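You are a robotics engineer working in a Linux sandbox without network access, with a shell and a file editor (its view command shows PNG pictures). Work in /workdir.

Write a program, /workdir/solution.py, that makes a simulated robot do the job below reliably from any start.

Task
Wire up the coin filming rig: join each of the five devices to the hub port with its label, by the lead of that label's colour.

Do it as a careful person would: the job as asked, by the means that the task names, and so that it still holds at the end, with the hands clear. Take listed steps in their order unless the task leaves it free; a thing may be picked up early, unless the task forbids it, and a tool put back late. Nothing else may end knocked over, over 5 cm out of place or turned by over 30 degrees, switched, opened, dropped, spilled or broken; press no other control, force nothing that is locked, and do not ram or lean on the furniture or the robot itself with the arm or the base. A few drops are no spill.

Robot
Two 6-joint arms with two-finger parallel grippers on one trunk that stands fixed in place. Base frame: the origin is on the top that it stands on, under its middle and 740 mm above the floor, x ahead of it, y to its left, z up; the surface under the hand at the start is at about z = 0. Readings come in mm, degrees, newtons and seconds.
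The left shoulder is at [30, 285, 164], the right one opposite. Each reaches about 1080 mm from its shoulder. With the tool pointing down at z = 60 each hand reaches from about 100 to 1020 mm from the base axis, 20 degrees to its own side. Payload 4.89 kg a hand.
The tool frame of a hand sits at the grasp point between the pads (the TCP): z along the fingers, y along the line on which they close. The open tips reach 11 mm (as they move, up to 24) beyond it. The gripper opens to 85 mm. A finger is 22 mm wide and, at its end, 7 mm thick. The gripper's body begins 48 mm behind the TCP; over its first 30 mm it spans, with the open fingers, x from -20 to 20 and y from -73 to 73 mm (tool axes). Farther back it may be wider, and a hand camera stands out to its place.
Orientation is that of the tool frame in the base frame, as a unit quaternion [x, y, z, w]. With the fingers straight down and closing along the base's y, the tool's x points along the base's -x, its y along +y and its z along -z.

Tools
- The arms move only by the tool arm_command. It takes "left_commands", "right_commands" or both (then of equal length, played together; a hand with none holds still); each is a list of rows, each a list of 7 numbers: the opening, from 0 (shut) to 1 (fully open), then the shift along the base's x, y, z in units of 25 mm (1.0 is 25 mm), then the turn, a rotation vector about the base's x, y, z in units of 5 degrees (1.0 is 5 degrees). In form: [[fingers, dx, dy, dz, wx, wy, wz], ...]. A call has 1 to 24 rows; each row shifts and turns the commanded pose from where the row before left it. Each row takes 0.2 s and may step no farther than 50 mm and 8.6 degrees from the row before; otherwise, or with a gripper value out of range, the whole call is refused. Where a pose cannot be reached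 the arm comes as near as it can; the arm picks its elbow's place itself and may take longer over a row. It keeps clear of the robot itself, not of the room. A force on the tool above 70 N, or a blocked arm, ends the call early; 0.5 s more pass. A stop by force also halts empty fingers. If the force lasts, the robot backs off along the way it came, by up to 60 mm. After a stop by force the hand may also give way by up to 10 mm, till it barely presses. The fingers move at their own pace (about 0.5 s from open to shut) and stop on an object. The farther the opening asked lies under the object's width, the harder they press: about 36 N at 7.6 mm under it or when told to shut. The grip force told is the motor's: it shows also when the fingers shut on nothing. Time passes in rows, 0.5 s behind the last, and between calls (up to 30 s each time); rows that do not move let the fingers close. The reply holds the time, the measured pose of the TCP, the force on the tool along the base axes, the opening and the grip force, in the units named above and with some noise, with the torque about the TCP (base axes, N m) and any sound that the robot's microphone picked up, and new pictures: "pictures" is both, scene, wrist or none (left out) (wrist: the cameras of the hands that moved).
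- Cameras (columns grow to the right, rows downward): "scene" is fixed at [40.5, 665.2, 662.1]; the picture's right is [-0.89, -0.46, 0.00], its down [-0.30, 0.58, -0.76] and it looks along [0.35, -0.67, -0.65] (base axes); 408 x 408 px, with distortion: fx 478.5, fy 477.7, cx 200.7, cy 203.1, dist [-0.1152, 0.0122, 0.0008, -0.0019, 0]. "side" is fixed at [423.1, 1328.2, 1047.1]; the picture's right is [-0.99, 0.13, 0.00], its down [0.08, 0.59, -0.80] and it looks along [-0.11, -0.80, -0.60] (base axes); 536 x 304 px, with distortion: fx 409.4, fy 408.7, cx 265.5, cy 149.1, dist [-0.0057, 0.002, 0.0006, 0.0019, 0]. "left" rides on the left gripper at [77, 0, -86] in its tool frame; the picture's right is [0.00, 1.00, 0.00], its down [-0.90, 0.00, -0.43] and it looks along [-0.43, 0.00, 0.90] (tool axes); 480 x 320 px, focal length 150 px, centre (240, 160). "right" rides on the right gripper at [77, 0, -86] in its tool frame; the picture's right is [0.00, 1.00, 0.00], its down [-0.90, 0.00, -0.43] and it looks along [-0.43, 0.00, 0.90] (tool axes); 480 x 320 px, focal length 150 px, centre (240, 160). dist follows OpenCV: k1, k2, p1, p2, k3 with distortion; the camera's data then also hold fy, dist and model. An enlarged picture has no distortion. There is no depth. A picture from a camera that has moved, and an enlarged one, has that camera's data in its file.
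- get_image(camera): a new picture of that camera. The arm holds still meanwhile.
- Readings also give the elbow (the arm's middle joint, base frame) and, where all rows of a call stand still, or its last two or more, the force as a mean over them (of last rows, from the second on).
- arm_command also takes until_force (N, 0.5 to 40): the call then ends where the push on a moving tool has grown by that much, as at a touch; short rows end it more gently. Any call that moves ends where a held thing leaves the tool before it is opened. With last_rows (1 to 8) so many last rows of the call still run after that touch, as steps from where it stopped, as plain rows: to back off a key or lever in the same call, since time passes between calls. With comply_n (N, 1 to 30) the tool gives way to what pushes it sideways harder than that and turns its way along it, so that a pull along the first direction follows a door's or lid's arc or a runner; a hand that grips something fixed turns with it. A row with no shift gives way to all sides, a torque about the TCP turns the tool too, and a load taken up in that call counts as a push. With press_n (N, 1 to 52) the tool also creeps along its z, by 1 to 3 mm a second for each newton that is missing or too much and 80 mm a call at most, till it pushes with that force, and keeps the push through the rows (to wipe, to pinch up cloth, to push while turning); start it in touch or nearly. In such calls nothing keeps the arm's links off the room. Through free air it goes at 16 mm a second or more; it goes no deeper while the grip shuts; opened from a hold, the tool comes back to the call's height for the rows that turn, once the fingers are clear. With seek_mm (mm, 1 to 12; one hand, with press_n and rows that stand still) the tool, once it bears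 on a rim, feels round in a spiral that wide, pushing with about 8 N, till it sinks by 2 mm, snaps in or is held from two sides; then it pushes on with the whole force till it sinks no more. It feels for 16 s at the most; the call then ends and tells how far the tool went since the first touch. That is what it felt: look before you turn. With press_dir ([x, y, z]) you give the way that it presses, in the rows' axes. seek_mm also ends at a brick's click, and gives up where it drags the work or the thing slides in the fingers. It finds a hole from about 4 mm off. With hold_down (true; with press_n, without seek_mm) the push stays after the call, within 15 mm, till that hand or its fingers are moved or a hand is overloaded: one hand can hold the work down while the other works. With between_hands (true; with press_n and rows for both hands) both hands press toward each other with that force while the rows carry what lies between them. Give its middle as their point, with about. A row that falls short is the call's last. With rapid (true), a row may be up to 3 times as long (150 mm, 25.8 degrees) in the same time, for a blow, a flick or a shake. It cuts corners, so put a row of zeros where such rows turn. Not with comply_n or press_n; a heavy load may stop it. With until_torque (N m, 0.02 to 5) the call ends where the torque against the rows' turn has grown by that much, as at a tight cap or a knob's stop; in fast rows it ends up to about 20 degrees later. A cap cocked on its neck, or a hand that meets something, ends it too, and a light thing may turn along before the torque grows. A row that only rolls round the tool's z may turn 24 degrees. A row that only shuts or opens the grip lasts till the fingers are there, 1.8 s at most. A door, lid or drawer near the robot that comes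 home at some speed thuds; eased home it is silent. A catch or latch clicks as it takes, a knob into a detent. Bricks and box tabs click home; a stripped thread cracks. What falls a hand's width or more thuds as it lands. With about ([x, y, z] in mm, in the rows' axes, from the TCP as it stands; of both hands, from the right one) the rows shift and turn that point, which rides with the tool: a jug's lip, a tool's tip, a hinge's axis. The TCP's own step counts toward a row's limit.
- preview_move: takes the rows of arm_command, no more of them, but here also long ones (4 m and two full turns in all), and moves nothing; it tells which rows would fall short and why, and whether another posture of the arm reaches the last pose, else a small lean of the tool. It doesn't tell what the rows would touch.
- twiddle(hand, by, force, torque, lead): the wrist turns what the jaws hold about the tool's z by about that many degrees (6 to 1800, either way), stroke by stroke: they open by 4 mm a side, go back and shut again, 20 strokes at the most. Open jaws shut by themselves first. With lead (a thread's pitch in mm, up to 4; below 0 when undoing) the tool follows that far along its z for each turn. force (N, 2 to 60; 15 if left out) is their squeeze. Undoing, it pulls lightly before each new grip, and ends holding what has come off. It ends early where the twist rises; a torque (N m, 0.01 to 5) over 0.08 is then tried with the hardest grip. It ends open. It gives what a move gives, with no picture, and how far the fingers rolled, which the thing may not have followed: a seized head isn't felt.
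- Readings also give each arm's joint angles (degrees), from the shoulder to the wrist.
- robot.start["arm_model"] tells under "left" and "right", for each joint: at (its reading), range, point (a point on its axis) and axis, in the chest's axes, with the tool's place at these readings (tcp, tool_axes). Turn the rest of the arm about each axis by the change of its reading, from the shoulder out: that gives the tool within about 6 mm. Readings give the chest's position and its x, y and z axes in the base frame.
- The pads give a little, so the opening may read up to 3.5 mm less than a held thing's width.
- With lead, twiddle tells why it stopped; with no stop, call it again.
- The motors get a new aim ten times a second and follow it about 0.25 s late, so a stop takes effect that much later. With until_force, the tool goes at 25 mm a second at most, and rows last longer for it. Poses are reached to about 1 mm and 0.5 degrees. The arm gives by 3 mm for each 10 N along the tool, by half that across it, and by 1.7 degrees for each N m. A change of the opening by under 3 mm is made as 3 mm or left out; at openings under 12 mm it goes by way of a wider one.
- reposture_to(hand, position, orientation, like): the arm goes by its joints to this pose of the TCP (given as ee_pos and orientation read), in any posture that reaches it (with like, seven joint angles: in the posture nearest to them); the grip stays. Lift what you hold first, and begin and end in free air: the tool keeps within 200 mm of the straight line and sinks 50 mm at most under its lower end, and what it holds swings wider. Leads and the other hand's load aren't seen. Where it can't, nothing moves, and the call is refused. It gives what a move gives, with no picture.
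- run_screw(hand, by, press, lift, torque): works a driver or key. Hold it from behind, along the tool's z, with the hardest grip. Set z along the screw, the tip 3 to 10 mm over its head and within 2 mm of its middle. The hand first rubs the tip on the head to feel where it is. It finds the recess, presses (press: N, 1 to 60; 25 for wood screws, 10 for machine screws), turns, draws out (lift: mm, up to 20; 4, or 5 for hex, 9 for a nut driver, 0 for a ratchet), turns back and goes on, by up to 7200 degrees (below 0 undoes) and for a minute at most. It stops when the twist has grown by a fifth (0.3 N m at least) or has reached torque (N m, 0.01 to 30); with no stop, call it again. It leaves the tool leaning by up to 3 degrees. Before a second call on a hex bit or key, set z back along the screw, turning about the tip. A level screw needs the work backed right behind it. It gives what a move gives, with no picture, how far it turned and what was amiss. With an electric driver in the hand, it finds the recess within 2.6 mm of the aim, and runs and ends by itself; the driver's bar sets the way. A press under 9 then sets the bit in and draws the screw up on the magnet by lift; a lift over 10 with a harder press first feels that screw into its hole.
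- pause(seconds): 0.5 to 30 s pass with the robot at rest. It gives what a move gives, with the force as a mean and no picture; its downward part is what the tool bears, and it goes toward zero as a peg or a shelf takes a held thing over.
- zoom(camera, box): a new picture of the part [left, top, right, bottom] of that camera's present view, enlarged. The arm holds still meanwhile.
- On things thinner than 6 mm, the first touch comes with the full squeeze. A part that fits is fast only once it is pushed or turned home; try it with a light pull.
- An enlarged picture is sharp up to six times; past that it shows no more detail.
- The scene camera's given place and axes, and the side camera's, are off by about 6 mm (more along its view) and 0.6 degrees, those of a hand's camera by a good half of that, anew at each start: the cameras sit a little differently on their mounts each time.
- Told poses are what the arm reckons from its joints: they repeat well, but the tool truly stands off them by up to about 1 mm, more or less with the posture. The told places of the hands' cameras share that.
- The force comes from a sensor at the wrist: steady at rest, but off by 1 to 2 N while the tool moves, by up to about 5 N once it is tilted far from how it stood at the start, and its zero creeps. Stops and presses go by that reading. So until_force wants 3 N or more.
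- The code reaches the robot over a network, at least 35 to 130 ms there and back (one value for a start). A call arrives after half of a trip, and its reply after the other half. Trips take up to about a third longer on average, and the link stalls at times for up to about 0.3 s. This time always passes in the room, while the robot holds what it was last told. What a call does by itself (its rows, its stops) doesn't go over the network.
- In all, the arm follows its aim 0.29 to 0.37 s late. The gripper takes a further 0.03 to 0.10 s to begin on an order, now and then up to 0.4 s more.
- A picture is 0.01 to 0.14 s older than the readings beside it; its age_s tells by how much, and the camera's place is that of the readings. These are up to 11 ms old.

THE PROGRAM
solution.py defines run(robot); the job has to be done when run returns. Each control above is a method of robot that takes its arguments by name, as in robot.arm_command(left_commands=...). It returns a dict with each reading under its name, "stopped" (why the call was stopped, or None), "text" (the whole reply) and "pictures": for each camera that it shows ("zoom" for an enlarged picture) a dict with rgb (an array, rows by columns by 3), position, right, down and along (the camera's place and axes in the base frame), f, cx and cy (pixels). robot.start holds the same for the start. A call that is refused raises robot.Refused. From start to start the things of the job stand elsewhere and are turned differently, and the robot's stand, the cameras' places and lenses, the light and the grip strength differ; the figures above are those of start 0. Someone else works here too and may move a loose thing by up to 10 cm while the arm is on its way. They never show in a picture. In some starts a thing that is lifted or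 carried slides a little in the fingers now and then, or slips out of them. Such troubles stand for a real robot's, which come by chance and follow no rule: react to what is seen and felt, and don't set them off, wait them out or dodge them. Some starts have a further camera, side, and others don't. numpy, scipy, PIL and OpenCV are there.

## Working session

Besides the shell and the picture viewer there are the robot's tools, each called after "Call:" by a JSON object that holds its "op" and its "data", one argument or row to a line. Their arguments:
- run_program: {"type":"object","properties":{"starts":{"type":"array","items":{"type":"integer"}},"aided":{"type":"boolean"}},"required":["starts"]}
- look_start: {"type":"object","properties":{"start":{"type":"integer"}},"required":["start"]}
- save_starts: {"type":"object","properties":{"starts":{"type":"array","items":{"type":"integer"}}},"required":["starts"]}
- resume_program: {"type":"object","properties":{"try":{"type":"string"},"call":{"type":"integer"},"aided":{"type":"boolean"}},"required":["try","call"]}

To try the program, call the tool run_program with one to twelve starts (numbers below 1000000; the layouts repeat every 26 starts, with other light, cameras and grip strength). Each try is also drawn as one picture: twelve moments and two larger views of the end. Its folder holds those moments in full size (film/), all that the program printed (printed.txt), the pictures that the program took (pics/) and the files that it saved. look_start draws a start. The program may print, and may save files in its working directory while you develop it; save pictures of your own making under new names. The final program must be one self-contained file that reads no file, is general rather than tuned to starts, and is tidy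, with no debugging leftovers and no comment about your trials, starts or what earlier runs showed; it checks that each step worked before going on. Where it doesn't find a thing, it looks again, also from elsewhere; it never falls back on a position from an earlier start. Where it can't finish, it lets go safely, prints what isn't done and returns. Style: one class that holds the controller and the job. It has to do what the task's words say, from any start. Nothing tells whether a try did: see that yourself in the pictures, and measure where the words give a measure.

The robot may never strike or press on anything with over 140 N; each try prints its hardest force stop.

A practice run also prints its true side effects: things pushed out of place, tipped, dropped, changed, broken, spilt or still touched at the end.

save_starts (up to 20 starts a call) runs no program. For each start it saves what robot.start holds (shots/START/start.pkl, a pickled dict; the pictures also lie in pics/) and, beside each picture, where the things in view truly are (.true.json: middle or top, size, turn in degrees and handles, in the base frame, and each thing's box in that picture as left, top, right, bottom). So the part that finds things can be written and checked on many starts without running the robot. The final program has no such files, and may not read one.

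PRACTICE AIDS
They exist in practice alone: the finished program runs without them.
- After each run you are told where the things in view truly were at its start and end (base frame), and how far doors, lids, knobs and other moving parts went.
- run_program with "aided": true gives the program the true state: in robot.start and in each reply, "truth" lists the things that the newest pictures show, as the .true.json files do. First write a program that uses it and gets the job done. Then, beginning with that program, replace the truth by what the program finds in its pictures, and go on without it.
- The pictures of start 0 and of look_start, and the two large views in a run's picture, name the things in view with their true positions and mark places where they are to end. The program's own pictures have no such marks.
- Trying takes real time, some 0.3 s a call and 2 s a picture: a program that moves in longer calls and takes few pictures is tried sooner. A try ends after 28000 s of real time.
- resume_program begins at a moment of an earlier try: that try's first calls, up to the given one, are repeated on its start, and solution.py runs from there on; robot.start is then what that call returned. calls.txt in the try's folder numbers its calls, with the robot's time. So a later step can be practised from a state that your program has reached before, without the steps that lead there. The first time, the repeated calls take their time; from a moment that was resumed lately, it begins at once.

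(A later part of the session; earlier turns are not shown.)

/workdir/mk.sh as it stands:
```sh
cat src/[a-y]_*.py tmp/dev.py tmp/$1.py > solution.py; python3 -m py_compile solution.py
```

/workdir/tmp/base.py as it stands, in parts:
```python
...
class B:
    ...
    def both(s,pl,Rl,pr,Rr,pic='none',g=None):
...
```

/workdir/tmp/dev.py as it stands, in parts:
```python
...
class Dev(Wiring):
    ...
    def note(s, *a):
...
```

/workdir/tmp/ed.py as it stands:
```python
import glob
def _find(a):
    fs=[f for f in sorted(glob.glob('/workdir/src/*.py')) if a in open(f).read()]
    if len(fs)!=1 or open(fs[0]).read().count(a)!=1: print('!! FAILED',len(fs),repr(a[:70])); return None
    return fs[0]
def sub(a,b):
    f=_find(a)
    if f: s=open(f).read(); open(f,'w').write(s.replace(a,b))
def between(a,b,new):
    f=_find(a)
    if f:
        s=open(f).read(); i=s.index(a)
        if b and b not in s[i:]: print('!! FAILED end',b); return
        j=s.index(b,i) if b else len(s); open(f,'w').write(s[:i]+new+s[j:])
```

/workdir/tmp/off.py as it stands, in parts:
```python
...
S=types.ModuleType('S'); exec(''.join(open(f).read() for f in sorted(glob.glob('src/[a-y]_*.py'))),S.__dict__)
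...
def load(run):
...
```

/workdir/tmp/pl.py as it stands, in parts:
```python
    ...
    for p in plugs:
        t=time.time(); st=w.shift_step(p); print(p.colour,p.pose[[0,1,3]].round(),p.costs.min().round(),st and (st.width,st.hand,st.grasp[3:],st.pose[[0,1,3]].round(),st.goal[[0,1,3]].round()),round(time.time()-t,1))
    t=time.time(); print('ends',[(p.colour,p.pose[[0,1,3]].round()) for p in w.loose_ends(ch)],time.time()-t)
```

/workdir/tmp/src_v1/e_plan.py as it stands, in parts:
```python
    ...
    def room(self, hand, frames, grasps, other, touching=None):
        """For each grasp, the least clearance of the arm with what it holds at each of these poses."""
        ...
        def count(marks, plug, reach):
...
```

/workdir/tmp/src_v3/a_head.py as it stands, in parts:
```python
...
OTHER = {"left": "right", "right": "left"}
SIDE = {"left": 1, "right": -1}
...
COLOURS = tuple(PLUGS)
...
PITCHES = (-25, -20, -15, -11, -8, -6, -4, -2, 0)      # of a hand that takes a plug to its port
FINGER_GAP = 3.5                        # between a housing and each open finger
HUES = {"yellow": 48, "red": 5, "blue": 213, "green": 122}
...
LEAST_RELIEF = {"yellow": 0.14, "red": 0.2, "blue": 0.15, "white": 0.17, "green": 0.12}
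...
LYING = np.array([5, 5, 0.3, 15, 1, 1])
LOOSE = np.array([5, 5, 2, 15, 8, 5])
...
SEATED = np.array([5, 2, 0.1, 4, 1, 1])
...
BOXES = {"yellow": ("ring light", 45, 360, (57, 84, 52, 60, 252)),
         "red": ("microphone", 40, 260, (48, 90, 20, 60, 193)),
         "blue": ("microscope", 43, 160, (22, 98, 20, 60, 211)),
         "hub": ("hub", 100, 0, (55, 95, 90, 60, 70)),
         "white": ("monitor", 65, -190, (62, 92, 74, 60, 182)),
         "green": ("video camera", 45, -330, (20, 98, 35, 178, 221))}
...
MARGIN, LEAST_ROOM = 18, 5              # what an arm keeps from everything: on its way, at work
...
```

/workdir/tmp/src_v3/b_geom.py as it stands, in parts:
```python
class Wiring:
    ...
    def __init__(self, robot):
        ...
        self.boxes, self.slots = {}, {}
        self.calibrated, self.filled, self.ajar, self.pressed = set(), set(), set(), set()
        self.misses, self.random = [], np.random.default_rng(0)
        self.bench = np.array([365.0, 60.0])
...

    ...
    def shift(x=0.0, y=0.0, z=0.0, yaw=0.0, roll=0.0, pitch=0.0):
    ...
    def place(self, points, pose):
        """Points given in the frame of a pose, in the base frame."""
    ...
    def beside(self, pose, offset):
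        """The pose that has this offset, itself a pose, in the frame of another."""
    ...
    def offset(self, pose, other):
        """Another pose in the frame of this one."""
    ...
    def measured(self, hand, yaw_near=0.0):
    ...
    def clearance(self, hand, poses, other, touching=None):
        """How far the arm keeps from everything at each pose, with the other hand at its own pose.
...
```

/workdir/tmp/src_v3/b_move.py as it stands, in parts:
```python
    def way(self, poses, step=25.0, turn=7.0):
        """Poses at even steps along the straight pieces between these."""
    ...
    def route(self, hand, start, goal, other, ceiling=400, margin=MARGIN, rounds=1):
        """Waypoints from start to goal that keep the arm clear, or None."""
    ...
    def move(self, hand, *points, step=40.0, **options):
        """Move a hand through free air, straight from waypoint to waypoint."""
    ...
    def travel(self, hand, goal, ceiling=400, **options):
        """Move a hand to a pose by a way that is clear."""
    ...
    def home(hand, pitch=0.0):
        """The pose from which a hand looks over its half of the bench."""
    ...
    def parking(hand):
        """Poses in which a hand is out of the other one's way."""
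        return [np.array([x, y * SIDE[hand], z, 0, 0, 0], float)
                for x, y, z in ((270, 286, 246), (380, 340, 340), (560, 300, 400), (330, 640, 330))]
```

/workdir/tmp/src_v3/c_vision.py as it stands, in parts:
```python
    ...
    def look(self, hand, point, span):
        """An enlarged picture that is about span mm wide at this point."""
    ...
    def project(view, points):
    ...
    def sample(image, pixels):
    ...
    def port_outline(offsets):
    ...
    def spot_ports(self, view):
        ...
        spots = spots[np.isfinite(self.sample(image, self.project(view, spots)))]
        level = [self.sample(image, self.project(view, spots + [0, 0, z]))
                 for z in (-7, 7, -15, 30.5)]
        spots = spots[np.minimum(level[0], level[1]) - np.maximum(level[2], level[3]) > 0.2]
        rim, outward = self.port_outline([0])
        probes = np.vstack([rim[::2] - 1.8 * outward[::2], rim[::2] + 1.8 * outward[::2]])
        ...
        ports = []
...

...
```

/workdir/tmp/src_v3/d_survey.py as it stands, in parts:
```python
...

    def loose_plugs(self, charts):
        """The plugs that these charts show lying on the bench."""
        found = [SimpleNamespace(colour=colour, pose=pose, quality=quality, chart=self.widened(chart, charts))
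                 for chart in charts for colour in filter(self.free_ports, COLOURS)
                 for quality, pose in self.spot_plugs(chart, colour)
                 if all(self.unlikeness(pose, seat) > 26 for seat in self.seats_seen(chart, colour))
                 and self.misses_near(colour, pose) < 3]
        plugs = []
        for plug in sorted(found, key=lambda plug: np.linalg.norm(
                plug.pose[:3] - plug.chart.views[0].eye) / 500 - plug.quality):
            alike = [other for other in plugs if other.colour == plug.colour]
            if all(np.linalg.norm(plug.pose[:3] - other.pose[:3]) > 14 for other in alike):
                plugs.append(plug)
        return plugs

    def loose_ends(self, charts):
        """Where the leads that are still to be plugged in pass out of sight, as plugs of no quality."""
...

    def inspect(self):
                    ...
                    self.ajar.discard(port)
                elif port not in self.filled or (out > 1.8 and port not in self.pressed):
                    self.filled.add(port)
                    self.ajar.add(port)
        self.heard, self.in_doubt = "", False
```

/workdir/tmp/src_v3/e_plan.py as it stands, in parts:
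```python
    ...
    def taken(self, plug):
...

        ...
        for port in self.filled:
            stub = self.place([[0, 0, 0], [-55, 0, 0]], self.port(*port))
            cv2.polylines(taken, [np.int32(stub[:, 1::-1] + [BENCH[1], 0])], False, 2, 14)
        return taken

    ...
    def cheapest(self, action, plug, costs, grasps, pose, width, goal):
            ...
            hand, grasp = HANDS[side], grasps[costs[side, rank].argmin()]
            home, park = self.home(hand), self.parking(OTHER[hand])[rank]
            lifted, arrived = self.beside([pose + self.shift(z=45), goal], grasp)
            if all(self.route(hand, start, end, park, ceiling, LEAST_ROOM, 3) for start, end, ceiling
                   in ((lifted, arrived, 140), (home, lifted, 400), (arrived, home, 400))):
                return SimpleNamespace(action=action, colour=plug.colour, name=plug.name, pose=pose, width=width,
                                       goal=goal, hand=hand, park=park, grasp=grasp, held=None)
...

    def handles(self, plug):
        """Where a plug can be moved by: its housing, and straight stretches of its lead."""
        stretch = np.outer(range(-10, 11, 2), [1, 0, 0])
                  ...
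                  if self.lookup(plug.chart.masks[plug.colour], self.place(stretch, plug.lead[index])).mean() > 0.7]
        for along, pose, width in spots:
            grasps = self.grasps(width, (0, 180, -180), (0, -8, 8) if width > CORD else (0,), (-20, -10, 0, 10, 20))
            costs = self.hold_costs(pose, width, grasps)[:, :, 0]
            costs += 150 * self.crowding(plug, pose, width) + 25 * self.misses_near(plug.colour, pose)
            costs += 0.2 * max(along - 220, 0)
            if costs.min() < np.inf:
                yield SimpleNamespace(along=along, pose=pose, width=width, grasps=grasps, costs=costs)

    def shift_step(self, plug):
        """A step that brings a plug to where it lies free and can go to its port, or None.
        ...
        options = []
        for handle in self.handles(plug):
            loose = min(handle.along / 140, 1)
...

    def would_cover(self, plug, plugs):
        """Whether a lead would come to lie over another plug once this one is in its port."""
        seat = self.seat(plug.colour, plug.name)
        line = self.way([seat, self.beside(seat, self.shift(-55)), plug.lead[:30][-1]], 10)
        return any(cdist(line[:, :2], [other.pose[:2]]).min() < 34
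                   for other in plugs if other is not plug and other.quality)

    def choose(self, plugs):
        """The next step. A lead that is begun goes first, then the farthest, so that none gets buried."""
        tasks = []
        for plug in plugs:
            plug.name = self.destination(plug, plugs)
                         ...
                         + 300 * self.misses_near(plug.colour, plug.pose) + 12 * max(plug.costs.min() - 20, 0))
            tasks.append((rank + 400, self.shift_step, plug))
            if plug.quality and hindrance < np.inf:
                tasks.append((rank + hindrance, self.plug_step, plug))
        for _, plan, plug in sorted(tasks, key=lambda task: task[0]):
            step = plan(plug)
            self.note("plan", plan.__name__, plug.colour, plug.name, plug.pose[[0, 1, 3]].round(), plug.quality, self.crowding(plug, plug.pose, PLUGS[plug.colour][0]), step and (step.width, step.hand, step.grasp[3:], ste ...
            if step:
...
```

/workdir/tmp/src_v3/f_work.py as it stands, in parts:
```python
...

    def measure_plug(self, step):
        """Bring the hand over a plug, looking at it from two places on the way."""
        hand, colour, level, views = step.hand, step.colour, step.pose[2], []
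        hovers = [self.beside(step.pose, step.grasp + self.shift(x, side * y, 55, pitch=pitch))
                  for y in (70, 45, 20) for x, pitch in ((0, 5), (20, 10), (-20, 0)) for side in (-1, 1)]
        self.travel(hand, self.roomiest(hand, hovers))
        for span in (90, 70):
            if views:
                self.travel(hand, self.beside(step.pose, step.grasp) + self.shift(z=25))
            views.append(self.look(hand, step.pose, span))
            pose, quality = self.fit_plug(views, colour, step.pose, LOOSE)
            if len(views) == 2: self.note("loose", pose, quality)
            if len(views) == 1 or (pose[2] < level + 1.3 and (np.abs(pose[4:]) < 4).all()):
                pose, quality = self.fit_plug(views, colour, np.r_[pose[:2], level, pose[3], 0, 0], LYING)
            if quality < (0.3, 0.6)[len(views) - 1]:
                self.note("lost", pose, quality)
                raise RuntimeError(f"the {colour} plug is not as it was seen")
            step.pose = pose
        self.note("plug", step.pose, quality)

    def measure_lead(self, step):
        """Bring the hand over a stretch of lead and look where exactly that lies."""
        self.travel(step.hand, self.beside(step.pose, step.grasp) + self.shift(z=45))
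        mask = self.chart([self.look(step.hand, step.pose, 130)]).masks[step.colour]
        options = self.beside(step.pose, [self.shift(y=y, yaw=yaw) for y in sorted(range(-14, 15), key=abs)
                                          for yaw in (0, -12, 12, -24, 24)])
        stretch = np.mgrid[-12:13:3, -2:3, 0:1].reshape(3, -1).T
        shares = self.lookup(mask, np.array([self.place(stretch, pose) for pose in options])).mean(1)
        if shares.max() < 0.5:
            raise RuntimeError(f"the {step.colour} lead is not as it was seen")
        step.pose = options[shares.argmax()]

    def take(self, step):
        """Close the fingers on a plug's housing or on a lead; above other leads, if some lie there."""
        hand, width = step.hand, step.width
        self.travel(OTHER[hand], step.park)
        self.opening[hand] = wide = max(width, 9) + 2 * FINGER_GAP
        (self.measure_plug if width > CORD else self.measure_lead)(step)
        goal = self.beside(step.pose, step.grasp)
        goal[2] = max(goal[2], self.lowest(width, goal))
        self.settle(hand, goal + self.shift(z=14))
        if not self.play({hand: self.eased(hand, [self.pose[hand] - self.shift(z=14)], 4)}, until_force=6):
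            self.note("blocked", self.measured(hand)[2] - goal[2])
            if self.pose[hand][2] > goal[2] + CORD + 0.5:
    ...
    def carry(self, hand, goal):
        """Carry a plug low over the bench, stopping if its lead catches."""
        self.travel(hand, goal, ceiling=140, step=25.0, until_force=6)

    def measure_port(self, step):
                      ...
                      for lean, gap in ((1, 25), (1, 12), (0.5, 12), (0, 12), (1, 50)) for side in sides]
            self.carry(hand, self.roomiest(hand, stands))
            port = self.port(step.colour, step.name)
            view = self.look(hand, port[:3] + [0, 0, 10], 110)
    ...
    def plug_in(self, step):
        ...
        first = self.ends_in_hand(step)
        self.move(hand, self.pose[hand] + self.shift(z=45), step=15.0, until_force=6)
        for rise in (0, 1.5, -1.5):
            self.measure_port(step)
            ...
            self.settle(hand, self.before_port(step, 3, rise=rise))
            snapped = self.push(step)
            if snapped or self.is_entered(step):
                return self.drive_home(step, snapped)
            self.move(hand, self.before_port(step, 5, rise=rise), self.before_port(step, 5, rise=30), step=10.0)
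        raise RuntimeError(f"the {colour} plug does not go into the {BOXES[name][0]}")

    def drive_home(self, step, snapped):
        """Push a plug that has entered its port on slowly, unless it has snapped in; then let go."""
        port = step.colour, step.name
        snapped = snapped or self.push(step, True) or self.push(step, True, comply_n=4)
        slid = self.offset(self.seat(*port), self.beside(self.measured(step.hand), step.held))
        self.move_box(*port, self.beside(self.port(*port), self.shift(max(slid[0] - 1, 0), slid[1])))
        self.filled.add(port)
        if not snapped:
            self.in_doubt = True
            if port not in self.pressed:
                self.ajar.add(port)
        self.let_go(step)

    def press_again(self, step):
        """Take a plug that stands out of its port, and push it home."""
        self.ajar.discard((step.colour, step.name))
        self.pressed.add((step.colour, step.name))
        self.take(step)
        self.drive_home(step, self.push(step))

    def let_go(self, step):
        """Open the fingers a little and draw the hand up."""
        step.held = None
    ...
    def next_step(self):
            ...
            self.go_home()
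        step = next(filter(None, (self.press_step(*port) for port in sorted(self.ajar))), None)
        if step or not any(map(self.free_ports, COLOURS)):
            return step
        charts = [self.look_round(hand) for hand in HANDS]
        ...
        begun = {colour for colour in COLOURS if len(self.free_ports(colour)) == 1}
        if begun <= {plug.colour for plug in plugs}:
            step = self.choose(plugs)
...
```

View /workdir/tmp/m1.png

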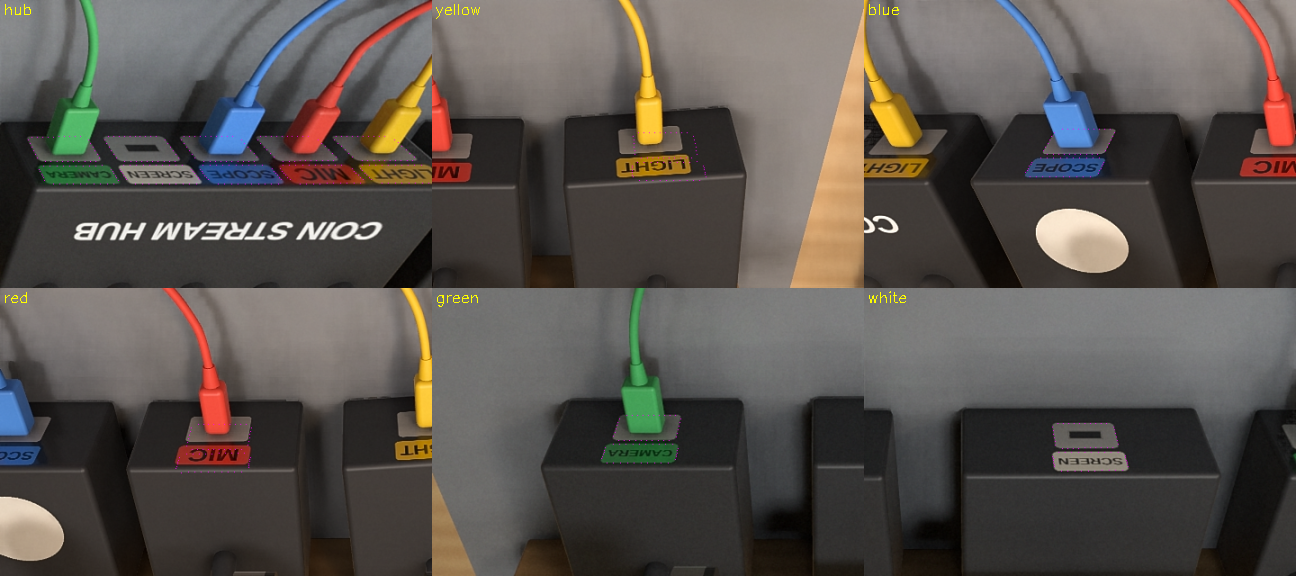

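```bash
cd /workdir; cat > tmp/p.py <<'E'
from ed import *
# ports with a plug in them are spotted too
between('''        level = [self.sample(image, self.project(view, spots + [0, 0, z]))''','''        rim, outward = self.port_outline([0])''',
'''        level = [self.sample(image, self.project(view, spots + [0, y, z]))
                 for y, z in ((0, 8), (0, 16), (-14, -15), (14, -15), (0, 30.5))]
        spots = spots[np.minimum(*level[:2]) - np.maximum(np.minimum(*level[2:4]), level[4]) > 0.2]
''')
sub('''self.calibrated, self.filled, self.ajar, self.pressed = set(), set(), set(), set()
        self.misses, self.random = [], np.random.default_rng(0)''','''self.calibrated, self.filled, self.ajar = set(), set(), set()
        self.misses, self.pressed, self.random = [], [], np.random.default_rng(0)''')
sub('''elif port not in self.filled or (out > 1.8 and port not in self.pressed):
                    self.filled.add(port)
                    self.ajar.add(port)
''','''elif port not in self.filled or (out > 1.5 and quality > 0.6):
                    self.filled.add(port)
                    self.ajar.add(port)
                elif quality > 0.6:
                    self.ajar.discard(port)
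''')
between('''    def loose_plugs(self, charts):''','''    def loose_ends(''','''    def loose_plugs(self, charts):
        """The plugs that these charts show lying on the bench: the likeliest, one for each free port."""
        found = [SimpleNamespace(colour=colour, pose=pose, quality=quality, chart=self.widened(chart, charts))
                 for chart in charts for colour in filter(self.free_ports, COLOURS)
                 for quality, pose in self.spot_plugs(chart, colour)
                 if all(self.unlikeness(pose, seat) > 26 for seat in self.seats_seen(chart, colour))]
        plugs = []
        for plug in sorted(found, key=lambda plug: np.linalg.norm(plug.pose[:3] - plug.chart.views[0].eye) / 500
                           - plug.quality + 0.25 * self.misses_near(plug.colour, plug.pose)):
            alike = [other for other in plugs if other.colour == plug.colour]
            if (len(alike) < len(self.free_ports(plug.colour))
                    and all(np.linalg.norm(plug.pose[:3] - other.pose[:3]) > 14 for other in alike)):
                plugs.append(plug)
        return plugs

''')
# planner
sub('''            home, park = self.home(hand), self.parking(OTHER[hand])[rank]
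''','''            home, (rest, park) = self.home(hand), self.parking(OTHER[hand])[[0, rank]]
''')
sub('''            if all(self.route(hand, start, end, park, ceiling, LEAST_ROOM, 3) for start, end, ceiling
                   in ((lifted, arrived, 140), (home, lifted, 400), (arrived, home, 400))):
''','''            trips = ((hand, lifted, arrived, park, CEILING), (hand, home, lifted, park, 400),
                     (hand, arrived, home, park, 400), (OTHER[hand], rest, park, home, 400))
            if all(self.route(*trip, LEAST_ROOM, 3) for trip in trips):
''')
sub('''        return [np.array([x, y * SIDE[hand], z, 0, 0, 0], float)
                for x, y, z in ((270, 286, 246), (380, 340, 340), (560, 300, 400), (330, 640, 330))]''',
'''        return np.array([[x, y * SIDE[hand], z, 0, 0, 0] for x, y, z
                         in ((270, 286, 246), (380, 340, 340), (560, 300, 400), (330, 640, 330))], float)''')
sub('''FINGER_GAP = 3.5 ''','''CEILING = 140                           # how high a lead is carried at most
FINGER_GAP = 3.5 ''')
sub('ceiling=140, step=25.0','ceiling=CEILING, step=25.0')
between('''    def would_cover(''','''    def choose(''','''    def would_cover(self, plug, plugs):
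        """In how many ways a lead would come to lie over other plugs: with this end in, and with both."""
        seat = self.seat(plug.colour, plug.name)
        line = self.way([seat, self.beside(seat, self.shift(-55)), plug.lead[:30][-1]], 10)
        span = [self.port(plug.colour, name)[1] for name in (plug.colour, "hub") if name in self.boxes]
        others = [other for other in plugs if other is not plug and other.quality]
        return (any(cdist(line[:, :2], [other.pose[:2]]).min() < 34 for other in others)
                + any(other.pose[0] > seat[0] - 100 and min(span) - 20 < other.pose[1] < max(span) + 20
                      for other in others if other.colour != plug.colour))

''')
sub('''            tasks.append((rank + 400, self.shift_step, plug))
''','''            tasks += [(rank + 400, self.shift_step, plug, 0.08), (rank + 1000, self.shift_step, plug, np.inf)]
''')
sub('''        for _, plan, plug in sorted(tasks, key=lambda task: task[0]):
            step = plan(plug)
''','''        for _, plan, plug, *limits in sorted(tasks, key=lambda task: task[0]):
            step = plan(plug, *limits)
''')
sub('''    def handles(self, plug):
        """Where a plug can be moved by: its housing, and straight stretches of its lead."""''',
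'''    def handles(self, plug, most_crowding):
        """Where a plug can be moved by: its housing, and straight stretches of its lead."""''')
sub('''        for along, pose, width in spots:
            grasps''','''        for along, pose, width in spots:
            crowding, misses = self.crowding(plug, pose, width), self.misses_near(plug.colour, pose)
            if crowding + 0.05 * misses > most_crowding:
                continue
            grasps''')
sub('''            costs += 150 * self.crowding(plug, pose, width) + 25 * self.misses_near(plug.colour, pose)
            costs += 0.2 * max(along - 220, 0)
''','''            costs += 150 * crowding + 25 * misses + 0.2 * max(along - 220, 0)
''')
sub('def shift_step(self, plug):','def shift_step(self, plug, most_crowding):')
sub('for handle in self.handles(plug):','for handle in self.handles(plug, most_crowding):')
sub('''[[0, 0, 0], [-55, 0, 0]], self.port(*port))''','''[[0, 0, 0], [-60, 0, 0]], self.port(*port))''')
sub('''False, 2, 14)''','''False, 2, 20)''')
# looking closely
between('''    def measure_plug(self, step):''','''    def take(self, step):''','''    def measure_plug(self, step):
        """Bring the hand over a plug, looking at it from two places on the way."""
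        hand, colour, level = step.hand, step.colour, step.pose[2]

        def laid(pose):
            return self.fit_plug(views, colour, np.r_[pose[:2], level, pose[3], 0, 0], LYING)

        hovers = [self.beside(step.pose, step.grasp + self.shift(x, side * y, 55, pitch=pitch))
                  for y in (70, 45, 20) for x, pitch in ((0, 5), (20, 10), (-20, 0)) for side in (-1, 1)]
        self.travel(hand, self.roomiest(hand, hovers))
        views = [self.look(hand, step.pose, 90)]
        guesses = self.beside(step.pose, [self.shift(x, y) for x in (0, -6, 6) for y in (0, -6, 6)])
        pose, quality = max((laid(self.fit_plug(views, colour, guess, LOOSE)[0]) for guess in guesses),
                            key=lambda fit: fit[1] - 0.01 * self.unlikeness(fit[0], step.pose))
        if quality > 0.3:
            self.travel(hand, self.beside(pose, step.grasp) + self.shift(z=25))
            views.append(self.look(hand, pose, 70))
            pose, quality = self.fit_plug(views, colour, pose, LOOSE)
            self.note("loose", pose, quality)
            if pose[2] < level + 1.3 and (np.abs(pose[4:]) < 4).all():
                pose, quality = laid(pose)
        if quality < 0.6:
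            self.note("lost", pose, quality)
            raise RuntimeError(f"the {colour} plug is not as it was seen")
        step.pose = pose * [1, 1, 1, 1, 0, 1]
        self.note("plug", step.pose, quality)

    def measure_lead(self, step):
        """Bring the hand over a stretch of lead and look where exactly that lies."""
        self.travel(step.hand, self.beside(step.pose, step.grasp) + self.shift(z=45))
        view = self.look(step.hand, step.pose, 130)
        image = cv2.GaussianBlur(self.likeness(view.rgb, step.colour), (0, 0), 2) / LEAST_RELIEF[step.colour]
        offsets = np.array([self.shift(y=y, yaw=yaw) for y in range(-14, 15) for yaw in (0, -12, 12, -24, 24)])
        options, strips = self.beside(step.pose, offsets), np.mgrid[-12:13:3, -6:7:6, -3:-2].T[0]
        level = self.sample(image, self.project(view, np.array([self.place(strips, pose) for pose in options])))
        ridge = np.nan_to_num(level[:, 1] - level[:, ::2].max(1))
        shares = np.clip(ridge, 0, 1).mean(1)
        best = np.argmax(shares + 0.1 * np.clip(ridge, 0, 3).mean(1) - 0.01 * np.abs(offsets[:, 1]))
        if shares[best] < 0.5:
            raise RuntimeError(f"the {step.colour} lead is not as it was seen")
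        step.pose = options[best]

''')
sub('''        goal[2] = max(goal[2], self.lowest(width, goal))
''','''        goal[2] = max(goal[2], self.lowest(width, goal))
        if self.clearance(hand, goal, step.park, step.name)[0] < 0:
            raise RuntimeError(f"the {step.colour} lead lies out of reach")
''')
sub('''            self.carry(hand, self.roomiest(hand, stands))
''','''            stand = self.roomiest(hand, stands)
            self.carry(hand, self.raised(hand, stand, 30))
            self.move(hand, stand, step=15.0, until_force=6)
''')
sub('''    def measure_plug(self, step):''','''    def raised(self, hand, pose, height):
        """A pose up to this much higher, as far as that leaves the arm room."""
        return self.roomiest(hand, pose + np.outer([1, 0.5, 0], self.shift(z=height)))

    def measure_plug(self, step):''')
sub('''        self.move(hand, self.pose[hand] + self.shift(z=45), step=15.0, until_force=6)
''','''        self.move(hand, self.raised(hand, self.pose[hand] + self.shift(z=45), 35), step=15.0, until_force=6)
''')
between('''            snapped = self.push(step)
            if snapped or self.is_entered''','''    def let_go(''','''            snapped = self.push(step)
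            entered = snapped or self.is_entered(step)
            if snapped or (entered and (self.push(step, True) or self.push(step, True, comply_n=4))):
                return self.leave_in_port(step)
            self.move(hand, self.before_port(step, 5, rise=rise), self.before_port(step, 5, rise=30), step=10.0)
            if entered:
                break
        raise RuntimeError(f"the {colour} plug does not go into the {BOXES[name][0]}")

    def leave_in_port(self, step):
        """Let go of a plug that has been pushed home, and take note of where its box has slid."""
        port = self.port(step.colour, step.name)
        slid = self.offset(self.seat(step.colour, step.name), self.beside(self.measured(step.hand), step.held))
        back = max(min(slid[0], self.bench[0] - port[0]) - 1, 0)
        self.move_box(step.colour, step.name, self.beside(port, self.shift(back, slid[1])))
        self.filled.add((step.colour, step.name))
        self.let_go(step)

    def press_again(self, step):
        """Take a plug that stands out of its port, and push it home."""
        self.pressed.append((step.colour, step.name))
        self.in_doubt = True
        self.take(step)
        if not self.push(step):
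            self.push(step, True)
        self.leave_in_port(step)

''')
sub('''        step = next(filter(None, (self.press_step(*port) for port in sorted(self.ajar))), None)
''','''        step = next(filter(None, (self.press_step(*port) for port in sorted(self.ajar)
                                  if self.pressed.count(port) < 5)), None)
''')
sub('''        if begun <= {plug.colour for plug in plugs}:''','''        if begun <= {plug.colour for plug in plugs if self.misses_near(plug.colour, plug.pose) < 3}:''')
E
cd tmp && python3 p.py; cd ..; sh mk.sh x4; cat > tmp/t.py <<'E'
import sys,re; sys.path.insert(0,'tmp')
from off import *
for run,c in (('028_start14',598),('028_start9',936),('028_start18',533),('028_start12',37)):
    w,V=load(f'runs/{run}/dev.pkl')
    L=[v for v in V if v.tag=='find_boxes' and v.clock<c+1][-6:]
    t=time.time(); P=sum([w.spot_ports(v) for v in L],[])
    print(run,round(time.time()-t,1),[(round(float(q),2),c[0],*p[[0,1,3]].round().astype(int).tolist()) for q,c,p in P]); print({k[0]:v[[0,1,3]].round(1).tolist() for k,v in w.name_ports(P).items()})
E
python3 tmp/t.py
```

```text
028_start14 0.9 [(0.92, 'y', 411, 323, 5), (0.91, 'r', 415, 220, 0), (0.88, 'b', 416, 120, 0), (0.92, 'y', 411, 323, 5), (0.98, 'w', 417, -78, 0), (0.88, 'b', 416, 120, 0), (0.91, 'y', 416, 37, 0), (0.91, 'r', 416, -1, 0), (0.86, 'b', 416, -39, 0), (0.89, 'g', 416, -370, -1), (1.0, 'w', 415, -230, 1), (0.89, 'g', 416, -370, -1), (1.0, 'w', 416, -78, 1), (0.89, 'b', 416, -40, 1), (0.88, 'g', 416, -116, 1)]
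{'h': [416.4, -39.6, 0.3], 'b': [415.7, 120.4, -0.3], 'g': [415.7, -370.1, -0.6], 'r': [415.2, 220.4, -0.2], 'y': [411.3, 322.8, 4.7], 'w': [415.1, -230.2, 0.5]}
028_start9 0.8 [(0.92, 'r', 417, 320, 1), (0.92, 'y', 417, 419, 1), (0.92, 'r', 417, 320, 1), (0.88, 'b', 417, 220, -1), (0.86, 'b', 417, 60, -1), (0.81, 'r', 417, 98, -1), (0.84, 'w', 417, 22, -1), (0.91, 'g', 415, -276, 0), (0.86, 'w', 415, -130, 1), (0.86, 'w', 415, -130, 1)]
{'h': [416.7, 59.8, -0.8], 'w': [415.2, -130.2, 0.8], 'b': [416.6, 219.7, -1.0], 'g': [415.1, -276.1, 0.4], 'r': [416.7, 319.7, 0.6], 'y': [416.7, 419.5, 1.4]}
028_start18 0.8 [(0.92, 'y', 416, 320, 0), (0.92, 'y', 416, 320, 0), (0.91, 'r', 416, 220, 0), (0.88, 'b', 415, 120, 0), (0.91, 'y', 415, 36, -1), (0.92, 'r', 415, -2, -1), (0.88, 'b', 415, 120, 0), (0.86, 'b', 414, -40, -1), (0.89, 'g', 412, -382, -5), (0.91, 'g', 412, -382, -5), (0.89, 'g', 414, -116, 0), (0.88, 'w', 416, -230, 1), (0.89, 'g', 414, -116, 0), (0.86, 'w', 415, -78, 0), (0.89, 'b', 415, -40, 0), (0.91, 'r', 415, -2, 0)]
{'h': [414.4, -39.7, 0.1], 'b': [415.2, 119.7, -0.5], 'w': [415.6, -229.7, 0.7], 'g': [411.8, -381.6, -5.2], 'r': [415.7, 219.9, -0.5], 'y': [415.6, 319.9, 0.3]}
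028_start12 0.7 [(1.0, 'y', 414, 320, 1), (1.0, 'b', 415, 120, -1), (1.0, 'r', 415, 220, -1), (1.0, 'y', 415, 320, 1), (1.0, 'y', 416, 36, -1), (1.0, 'b', 415, 120, -1), (1.0, 'r', 416, -2, -1), (1.0, 'w', 416, -78, -1), (1.0, 'b', 416, -40, -1), (1.0, 'g', 410, -368, -1), (1.0, 'g', 415, -116, 1), (1.0, 'g', 410, -368, -1), (1.0, 'w', 397, -234, 2), (1.0, 'g', 415, -116, 1), (1.0, 'w', 415, -78, 1), (1.0, 'b', 415, -40, 1), (1.0, 'y', 414, 36, 1), (1.0, 'r', 414, -2, 1)]
{'h': [414.9, -39.8, 1.1], 'y': [414.6, 320.0, 0.9], 'b': [415.2, 120.1, -0.8], 'r': [414.8, 220.1, -0.7], 'g': [409.9, -368.3, -1.2], 'w': [396.9, -234.2, 1.6]}
```

```bash
cd /workdir; cat > tmp/t.py <<'E'
import sys,re,collections; sys.path.insert(0,'tmp')
from off import *
R=collections.defaultdict(list)
for run in sorted(glob.glob('runs/028_*')):
    w,V=load(f'{run}/dev.pkl')
    cl=sorted({round(v.clock) for v in V if v.tag=='inspect'})
    idx=[i for i,v in enumerate(V) if v.tag=='inspect']
    groups=[idx[k:k+6] for k in range(0,len(idx),6)]
    groups=groups[::max(1,len(groups)//4)]+groups[-1:]
    for g in groups:
        P=sum([w.spot_ports(v) for v in V[g[0]-6:g[0]]],[]); w.boxes.update(w.name_ports(P))
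        for i,(name,box) in zip(g,list(w.boxes.items())):
            view=V[i]; slots=w.slots if name=='hub' else {name:0}
            pose,q,_=w.fit_ports(view,box,slots.values())
            if q>.6: w.boxes[name]=pose
            for c in slots:
                seat=w.seat(c,name); lk=w.likeness(view.rgb,c)
                top=np.mgrid[-11:4:2,-3:4:2,6:7].reshape(3,-1).T
                val=w.sample(lk,w.project(view,w.place(top,seat)))
                pres=np.mean(val-np.median(lk)>S.LEAST_RELIEF[c])
                p,fq=w.fit_plug([view],c,seat,S.SEATED)
                R[c].append((pres,fq,-w.offset(seat,p)[0],q,run[9:],round(view.clock),name))
pickle.dump(dict(R),open('tmp/R.pkl','wb'))
for c,r in R.items():
    A=np.array([x[:4] for x in r])
    for lo,hi in ((0,.2),(.2,.8),(.8,1.1)):
        m=(A[:,0]>=lo)&(A[:,0]<hi)
        if m.any(): print(c,lo,m.sum(),'fq',np.percentile(A[m,1],[0,10,50,90,100]),'out',np.percentile(A[m,2],[0,10,50,90,100]),'q',A[m,3].min().round(2))
E
python3 tmp/t.py
```

```text
green 0 32 fq [0. 0. 0. 0. 0.] out [ 0.  0. -0. -0.  0.] q 0.89
green 0.8 74 fq [0.88 0.91 1.   1.   1.  ] out [-0.61 -0.54 -0.36 -0.08  0.38] q 0.83
white 0 11 fq [0.37 0.38 0.41 0.46 0.47] out [-4.13 -4.11 -4.01 -3.98 -3.96] q 0.88
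white 0.2 11 fq [0.27 0.28 0.31 0.37 0.37] out [-4.09 -4.07 -3.94 -3.85 -3.84] q 0.93
white 0.8 84 fq [0.29 0.94 0.99 1.   1.  ] out [-0.58 -0.15  0.    0.6   0.93] q 0.77
blue 0 25 fq [0.   0.   0.   0.   0.07] out [ 0.    0.    0.   -0.    2.48] q 0.86
blue 0.8 81 fq [0.74 0.76 0.91 1.   1.  ] out [-0.66 -0.54 -0.39 -0.13  0.05] q 0.7
red 0 18 fq [0.   0.   0.07 0.14 0.18] out [-0.16 -0.07  0.15  3.64  3.74] q 0.88
red 0.8 88 fq [0.42 0.53 0.64 0.85 1.  ] out [-0.89 -0.74 -0.54 -0.25  6.88] q 0.73
yellow 0 28 fq [0.   0.   0.02 0.12 0.16] out [-0.08 -0.01 -0.    4.14  5.43] q 0.87
yellow 0.8 78 fq [0.44 0.59 0.7  0.95 1.  ] out [-0.9  -0.81 -0.52  0.08  3.63] q 0.78
```

```bash
cd /workdir; python3 -c "
import pickle
R=pickle.load(open('tmp/R.pkl','rb'))
print([tuple(round(float(y),2) if not isinstance(y,(str,int)) else y for y in x) for x in R['white'] if x[0]>.45 and x[1]<.9])"
```

```text
[(1.0, 0.29, -0.58, 0.86, 'start9', 248, 'white'), (1.0, 0.33, -0.1, 0.88, 'start9', 331, 'white'), (1.0, 0.32, -0.14, 0.88, 'start9', 387, 'white'), (1.0, 0.32, 0.41, 0.86, 'start9', 563, 'white'), (1.0, 0.32, -0.36, 0.86, 'start9', 765, 'white'), (1.0, 0.33, 0.93, 0.84, 'start9', 936, 'white'), (1.0, 0.33, 0.93, 0.84, 'start9', 936, 'white')]
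```

```bash
cd /workdir; cat > tmp/p.py <<'E'
from ed import *
between('''                out = -self.offset(seat, self.fit_plug''','''                    self.filled.discard(port)''','''                share = np.mean(relief > LEAST_RELIEF[colour])
                plug, outline = self.fit_plug([view], colour, seat, SEATED)
                out = -self.offset(seat, plug)[0]
                self.note("inspect", *port, quality, share, out, outline)
                if share < (0.35 if port in self.filled else 0.8) or (outline < 0.55 and out < -2):
''')
E
cd tmp && python3 p.py; cd ..; sh mk.sh x4; sed -i 's/w.shift_step(p)/w.shift_step(p,np.inf)/' tmp/pl.py; python3 tmp/pl.py 028_start9 41 "[]" | cut -c1-200;  python3 tmp/pl.py 028_start1 41 "[]" | cut -c1-200 | head -5
```

```text
1.5815181732177734 [('green', array([ 134., -279., -118.]), np.float64(2.37)), ('yellow', array([237., 417., 117.]), np.float64(2.4)), ('red', array([338., 356.,  88.]), np.float64(2.4)), ('green', ar
plan plug_step white hub [ 325. -201.  -85.] 1.9580487202906953 0.0 (20, 'right', array([  0.,   0., -15.]), array([270., 286.]), array([ 325., -201.,  -85.]), array([390.,  22.,  -0.]))
0.5872135162353516
green [ 134. -279. -118.] inf (5, 'left', array([0., 0., 0.]), array([ 226., -113., -110.]), array([ 268.,    5., -110.])) 0.9
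yellow [237. 417. 117.] 34.0 (5, 'left', array([0., 0., 0.]), array([304., 272., 117.]), array([361., 160., 117.])) 0.7
red [338. 356.  88.] -4.0 (5, 'left', array([0., 0., 0.]), array([329., 211.,  80.]), array([301.,  48.,  80.])) 1.1
green [  93. -258. -118.] inf (5, 'left', array([0., 0., 0.]), array([ 193.,  -80., -143.]), array([ 325.,   19., -143.])) 0.8
yellow [278. 438. 117.] -3.0 (5, 'left', array([  0.,   0., -10.]), array([308., 375., 113.]), array([333., 320., 113.])) 0.8
red [384. 353.  88.] inf (5, 'left', array([0., 0., 0.]), array([358., 142.,  25.]), array([193., 157.,  25.])) 1.1
blue [ 219.  -50. -103.] -0.0 (17, 'left', array([  0.,   0., -20.]), array([ 219.,  -50., -103.]), array([ 131.,  -30., -139.])) 1.0
blue [ 264.  -60. -102.] -0.0 (5, 'left', array([0., 0., 0.]), array([306., 140., -86.]), array([298., 265., -86.])) 1.0
white [ 278. -203.  -86.] -2.0 (20, 'right', array([  0.,   0., -20.]), array([ 278., -203.,  -86.]), array([ 359., -243.,  -55.])) 1.2
white [ 325. -201.  -85.] -2.0 (20, 'right', array([  0.,   0., -20.]), array([ 325., -201.,  -85.]), array([ 332., -290.,  -85.])) 1.2
ends [('yellow', array([277., 448., 463.])), ('yellow', array([230., 426., 512.])), ('red', array([388., 363., 798.])), ('red', array([342., 364., 795.])), ('blue', array([268., -73., -84.])), ('blue'
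0.4159059524536133 []
5.4836273193359375e-06
ends [] 0.011636972427368164
```

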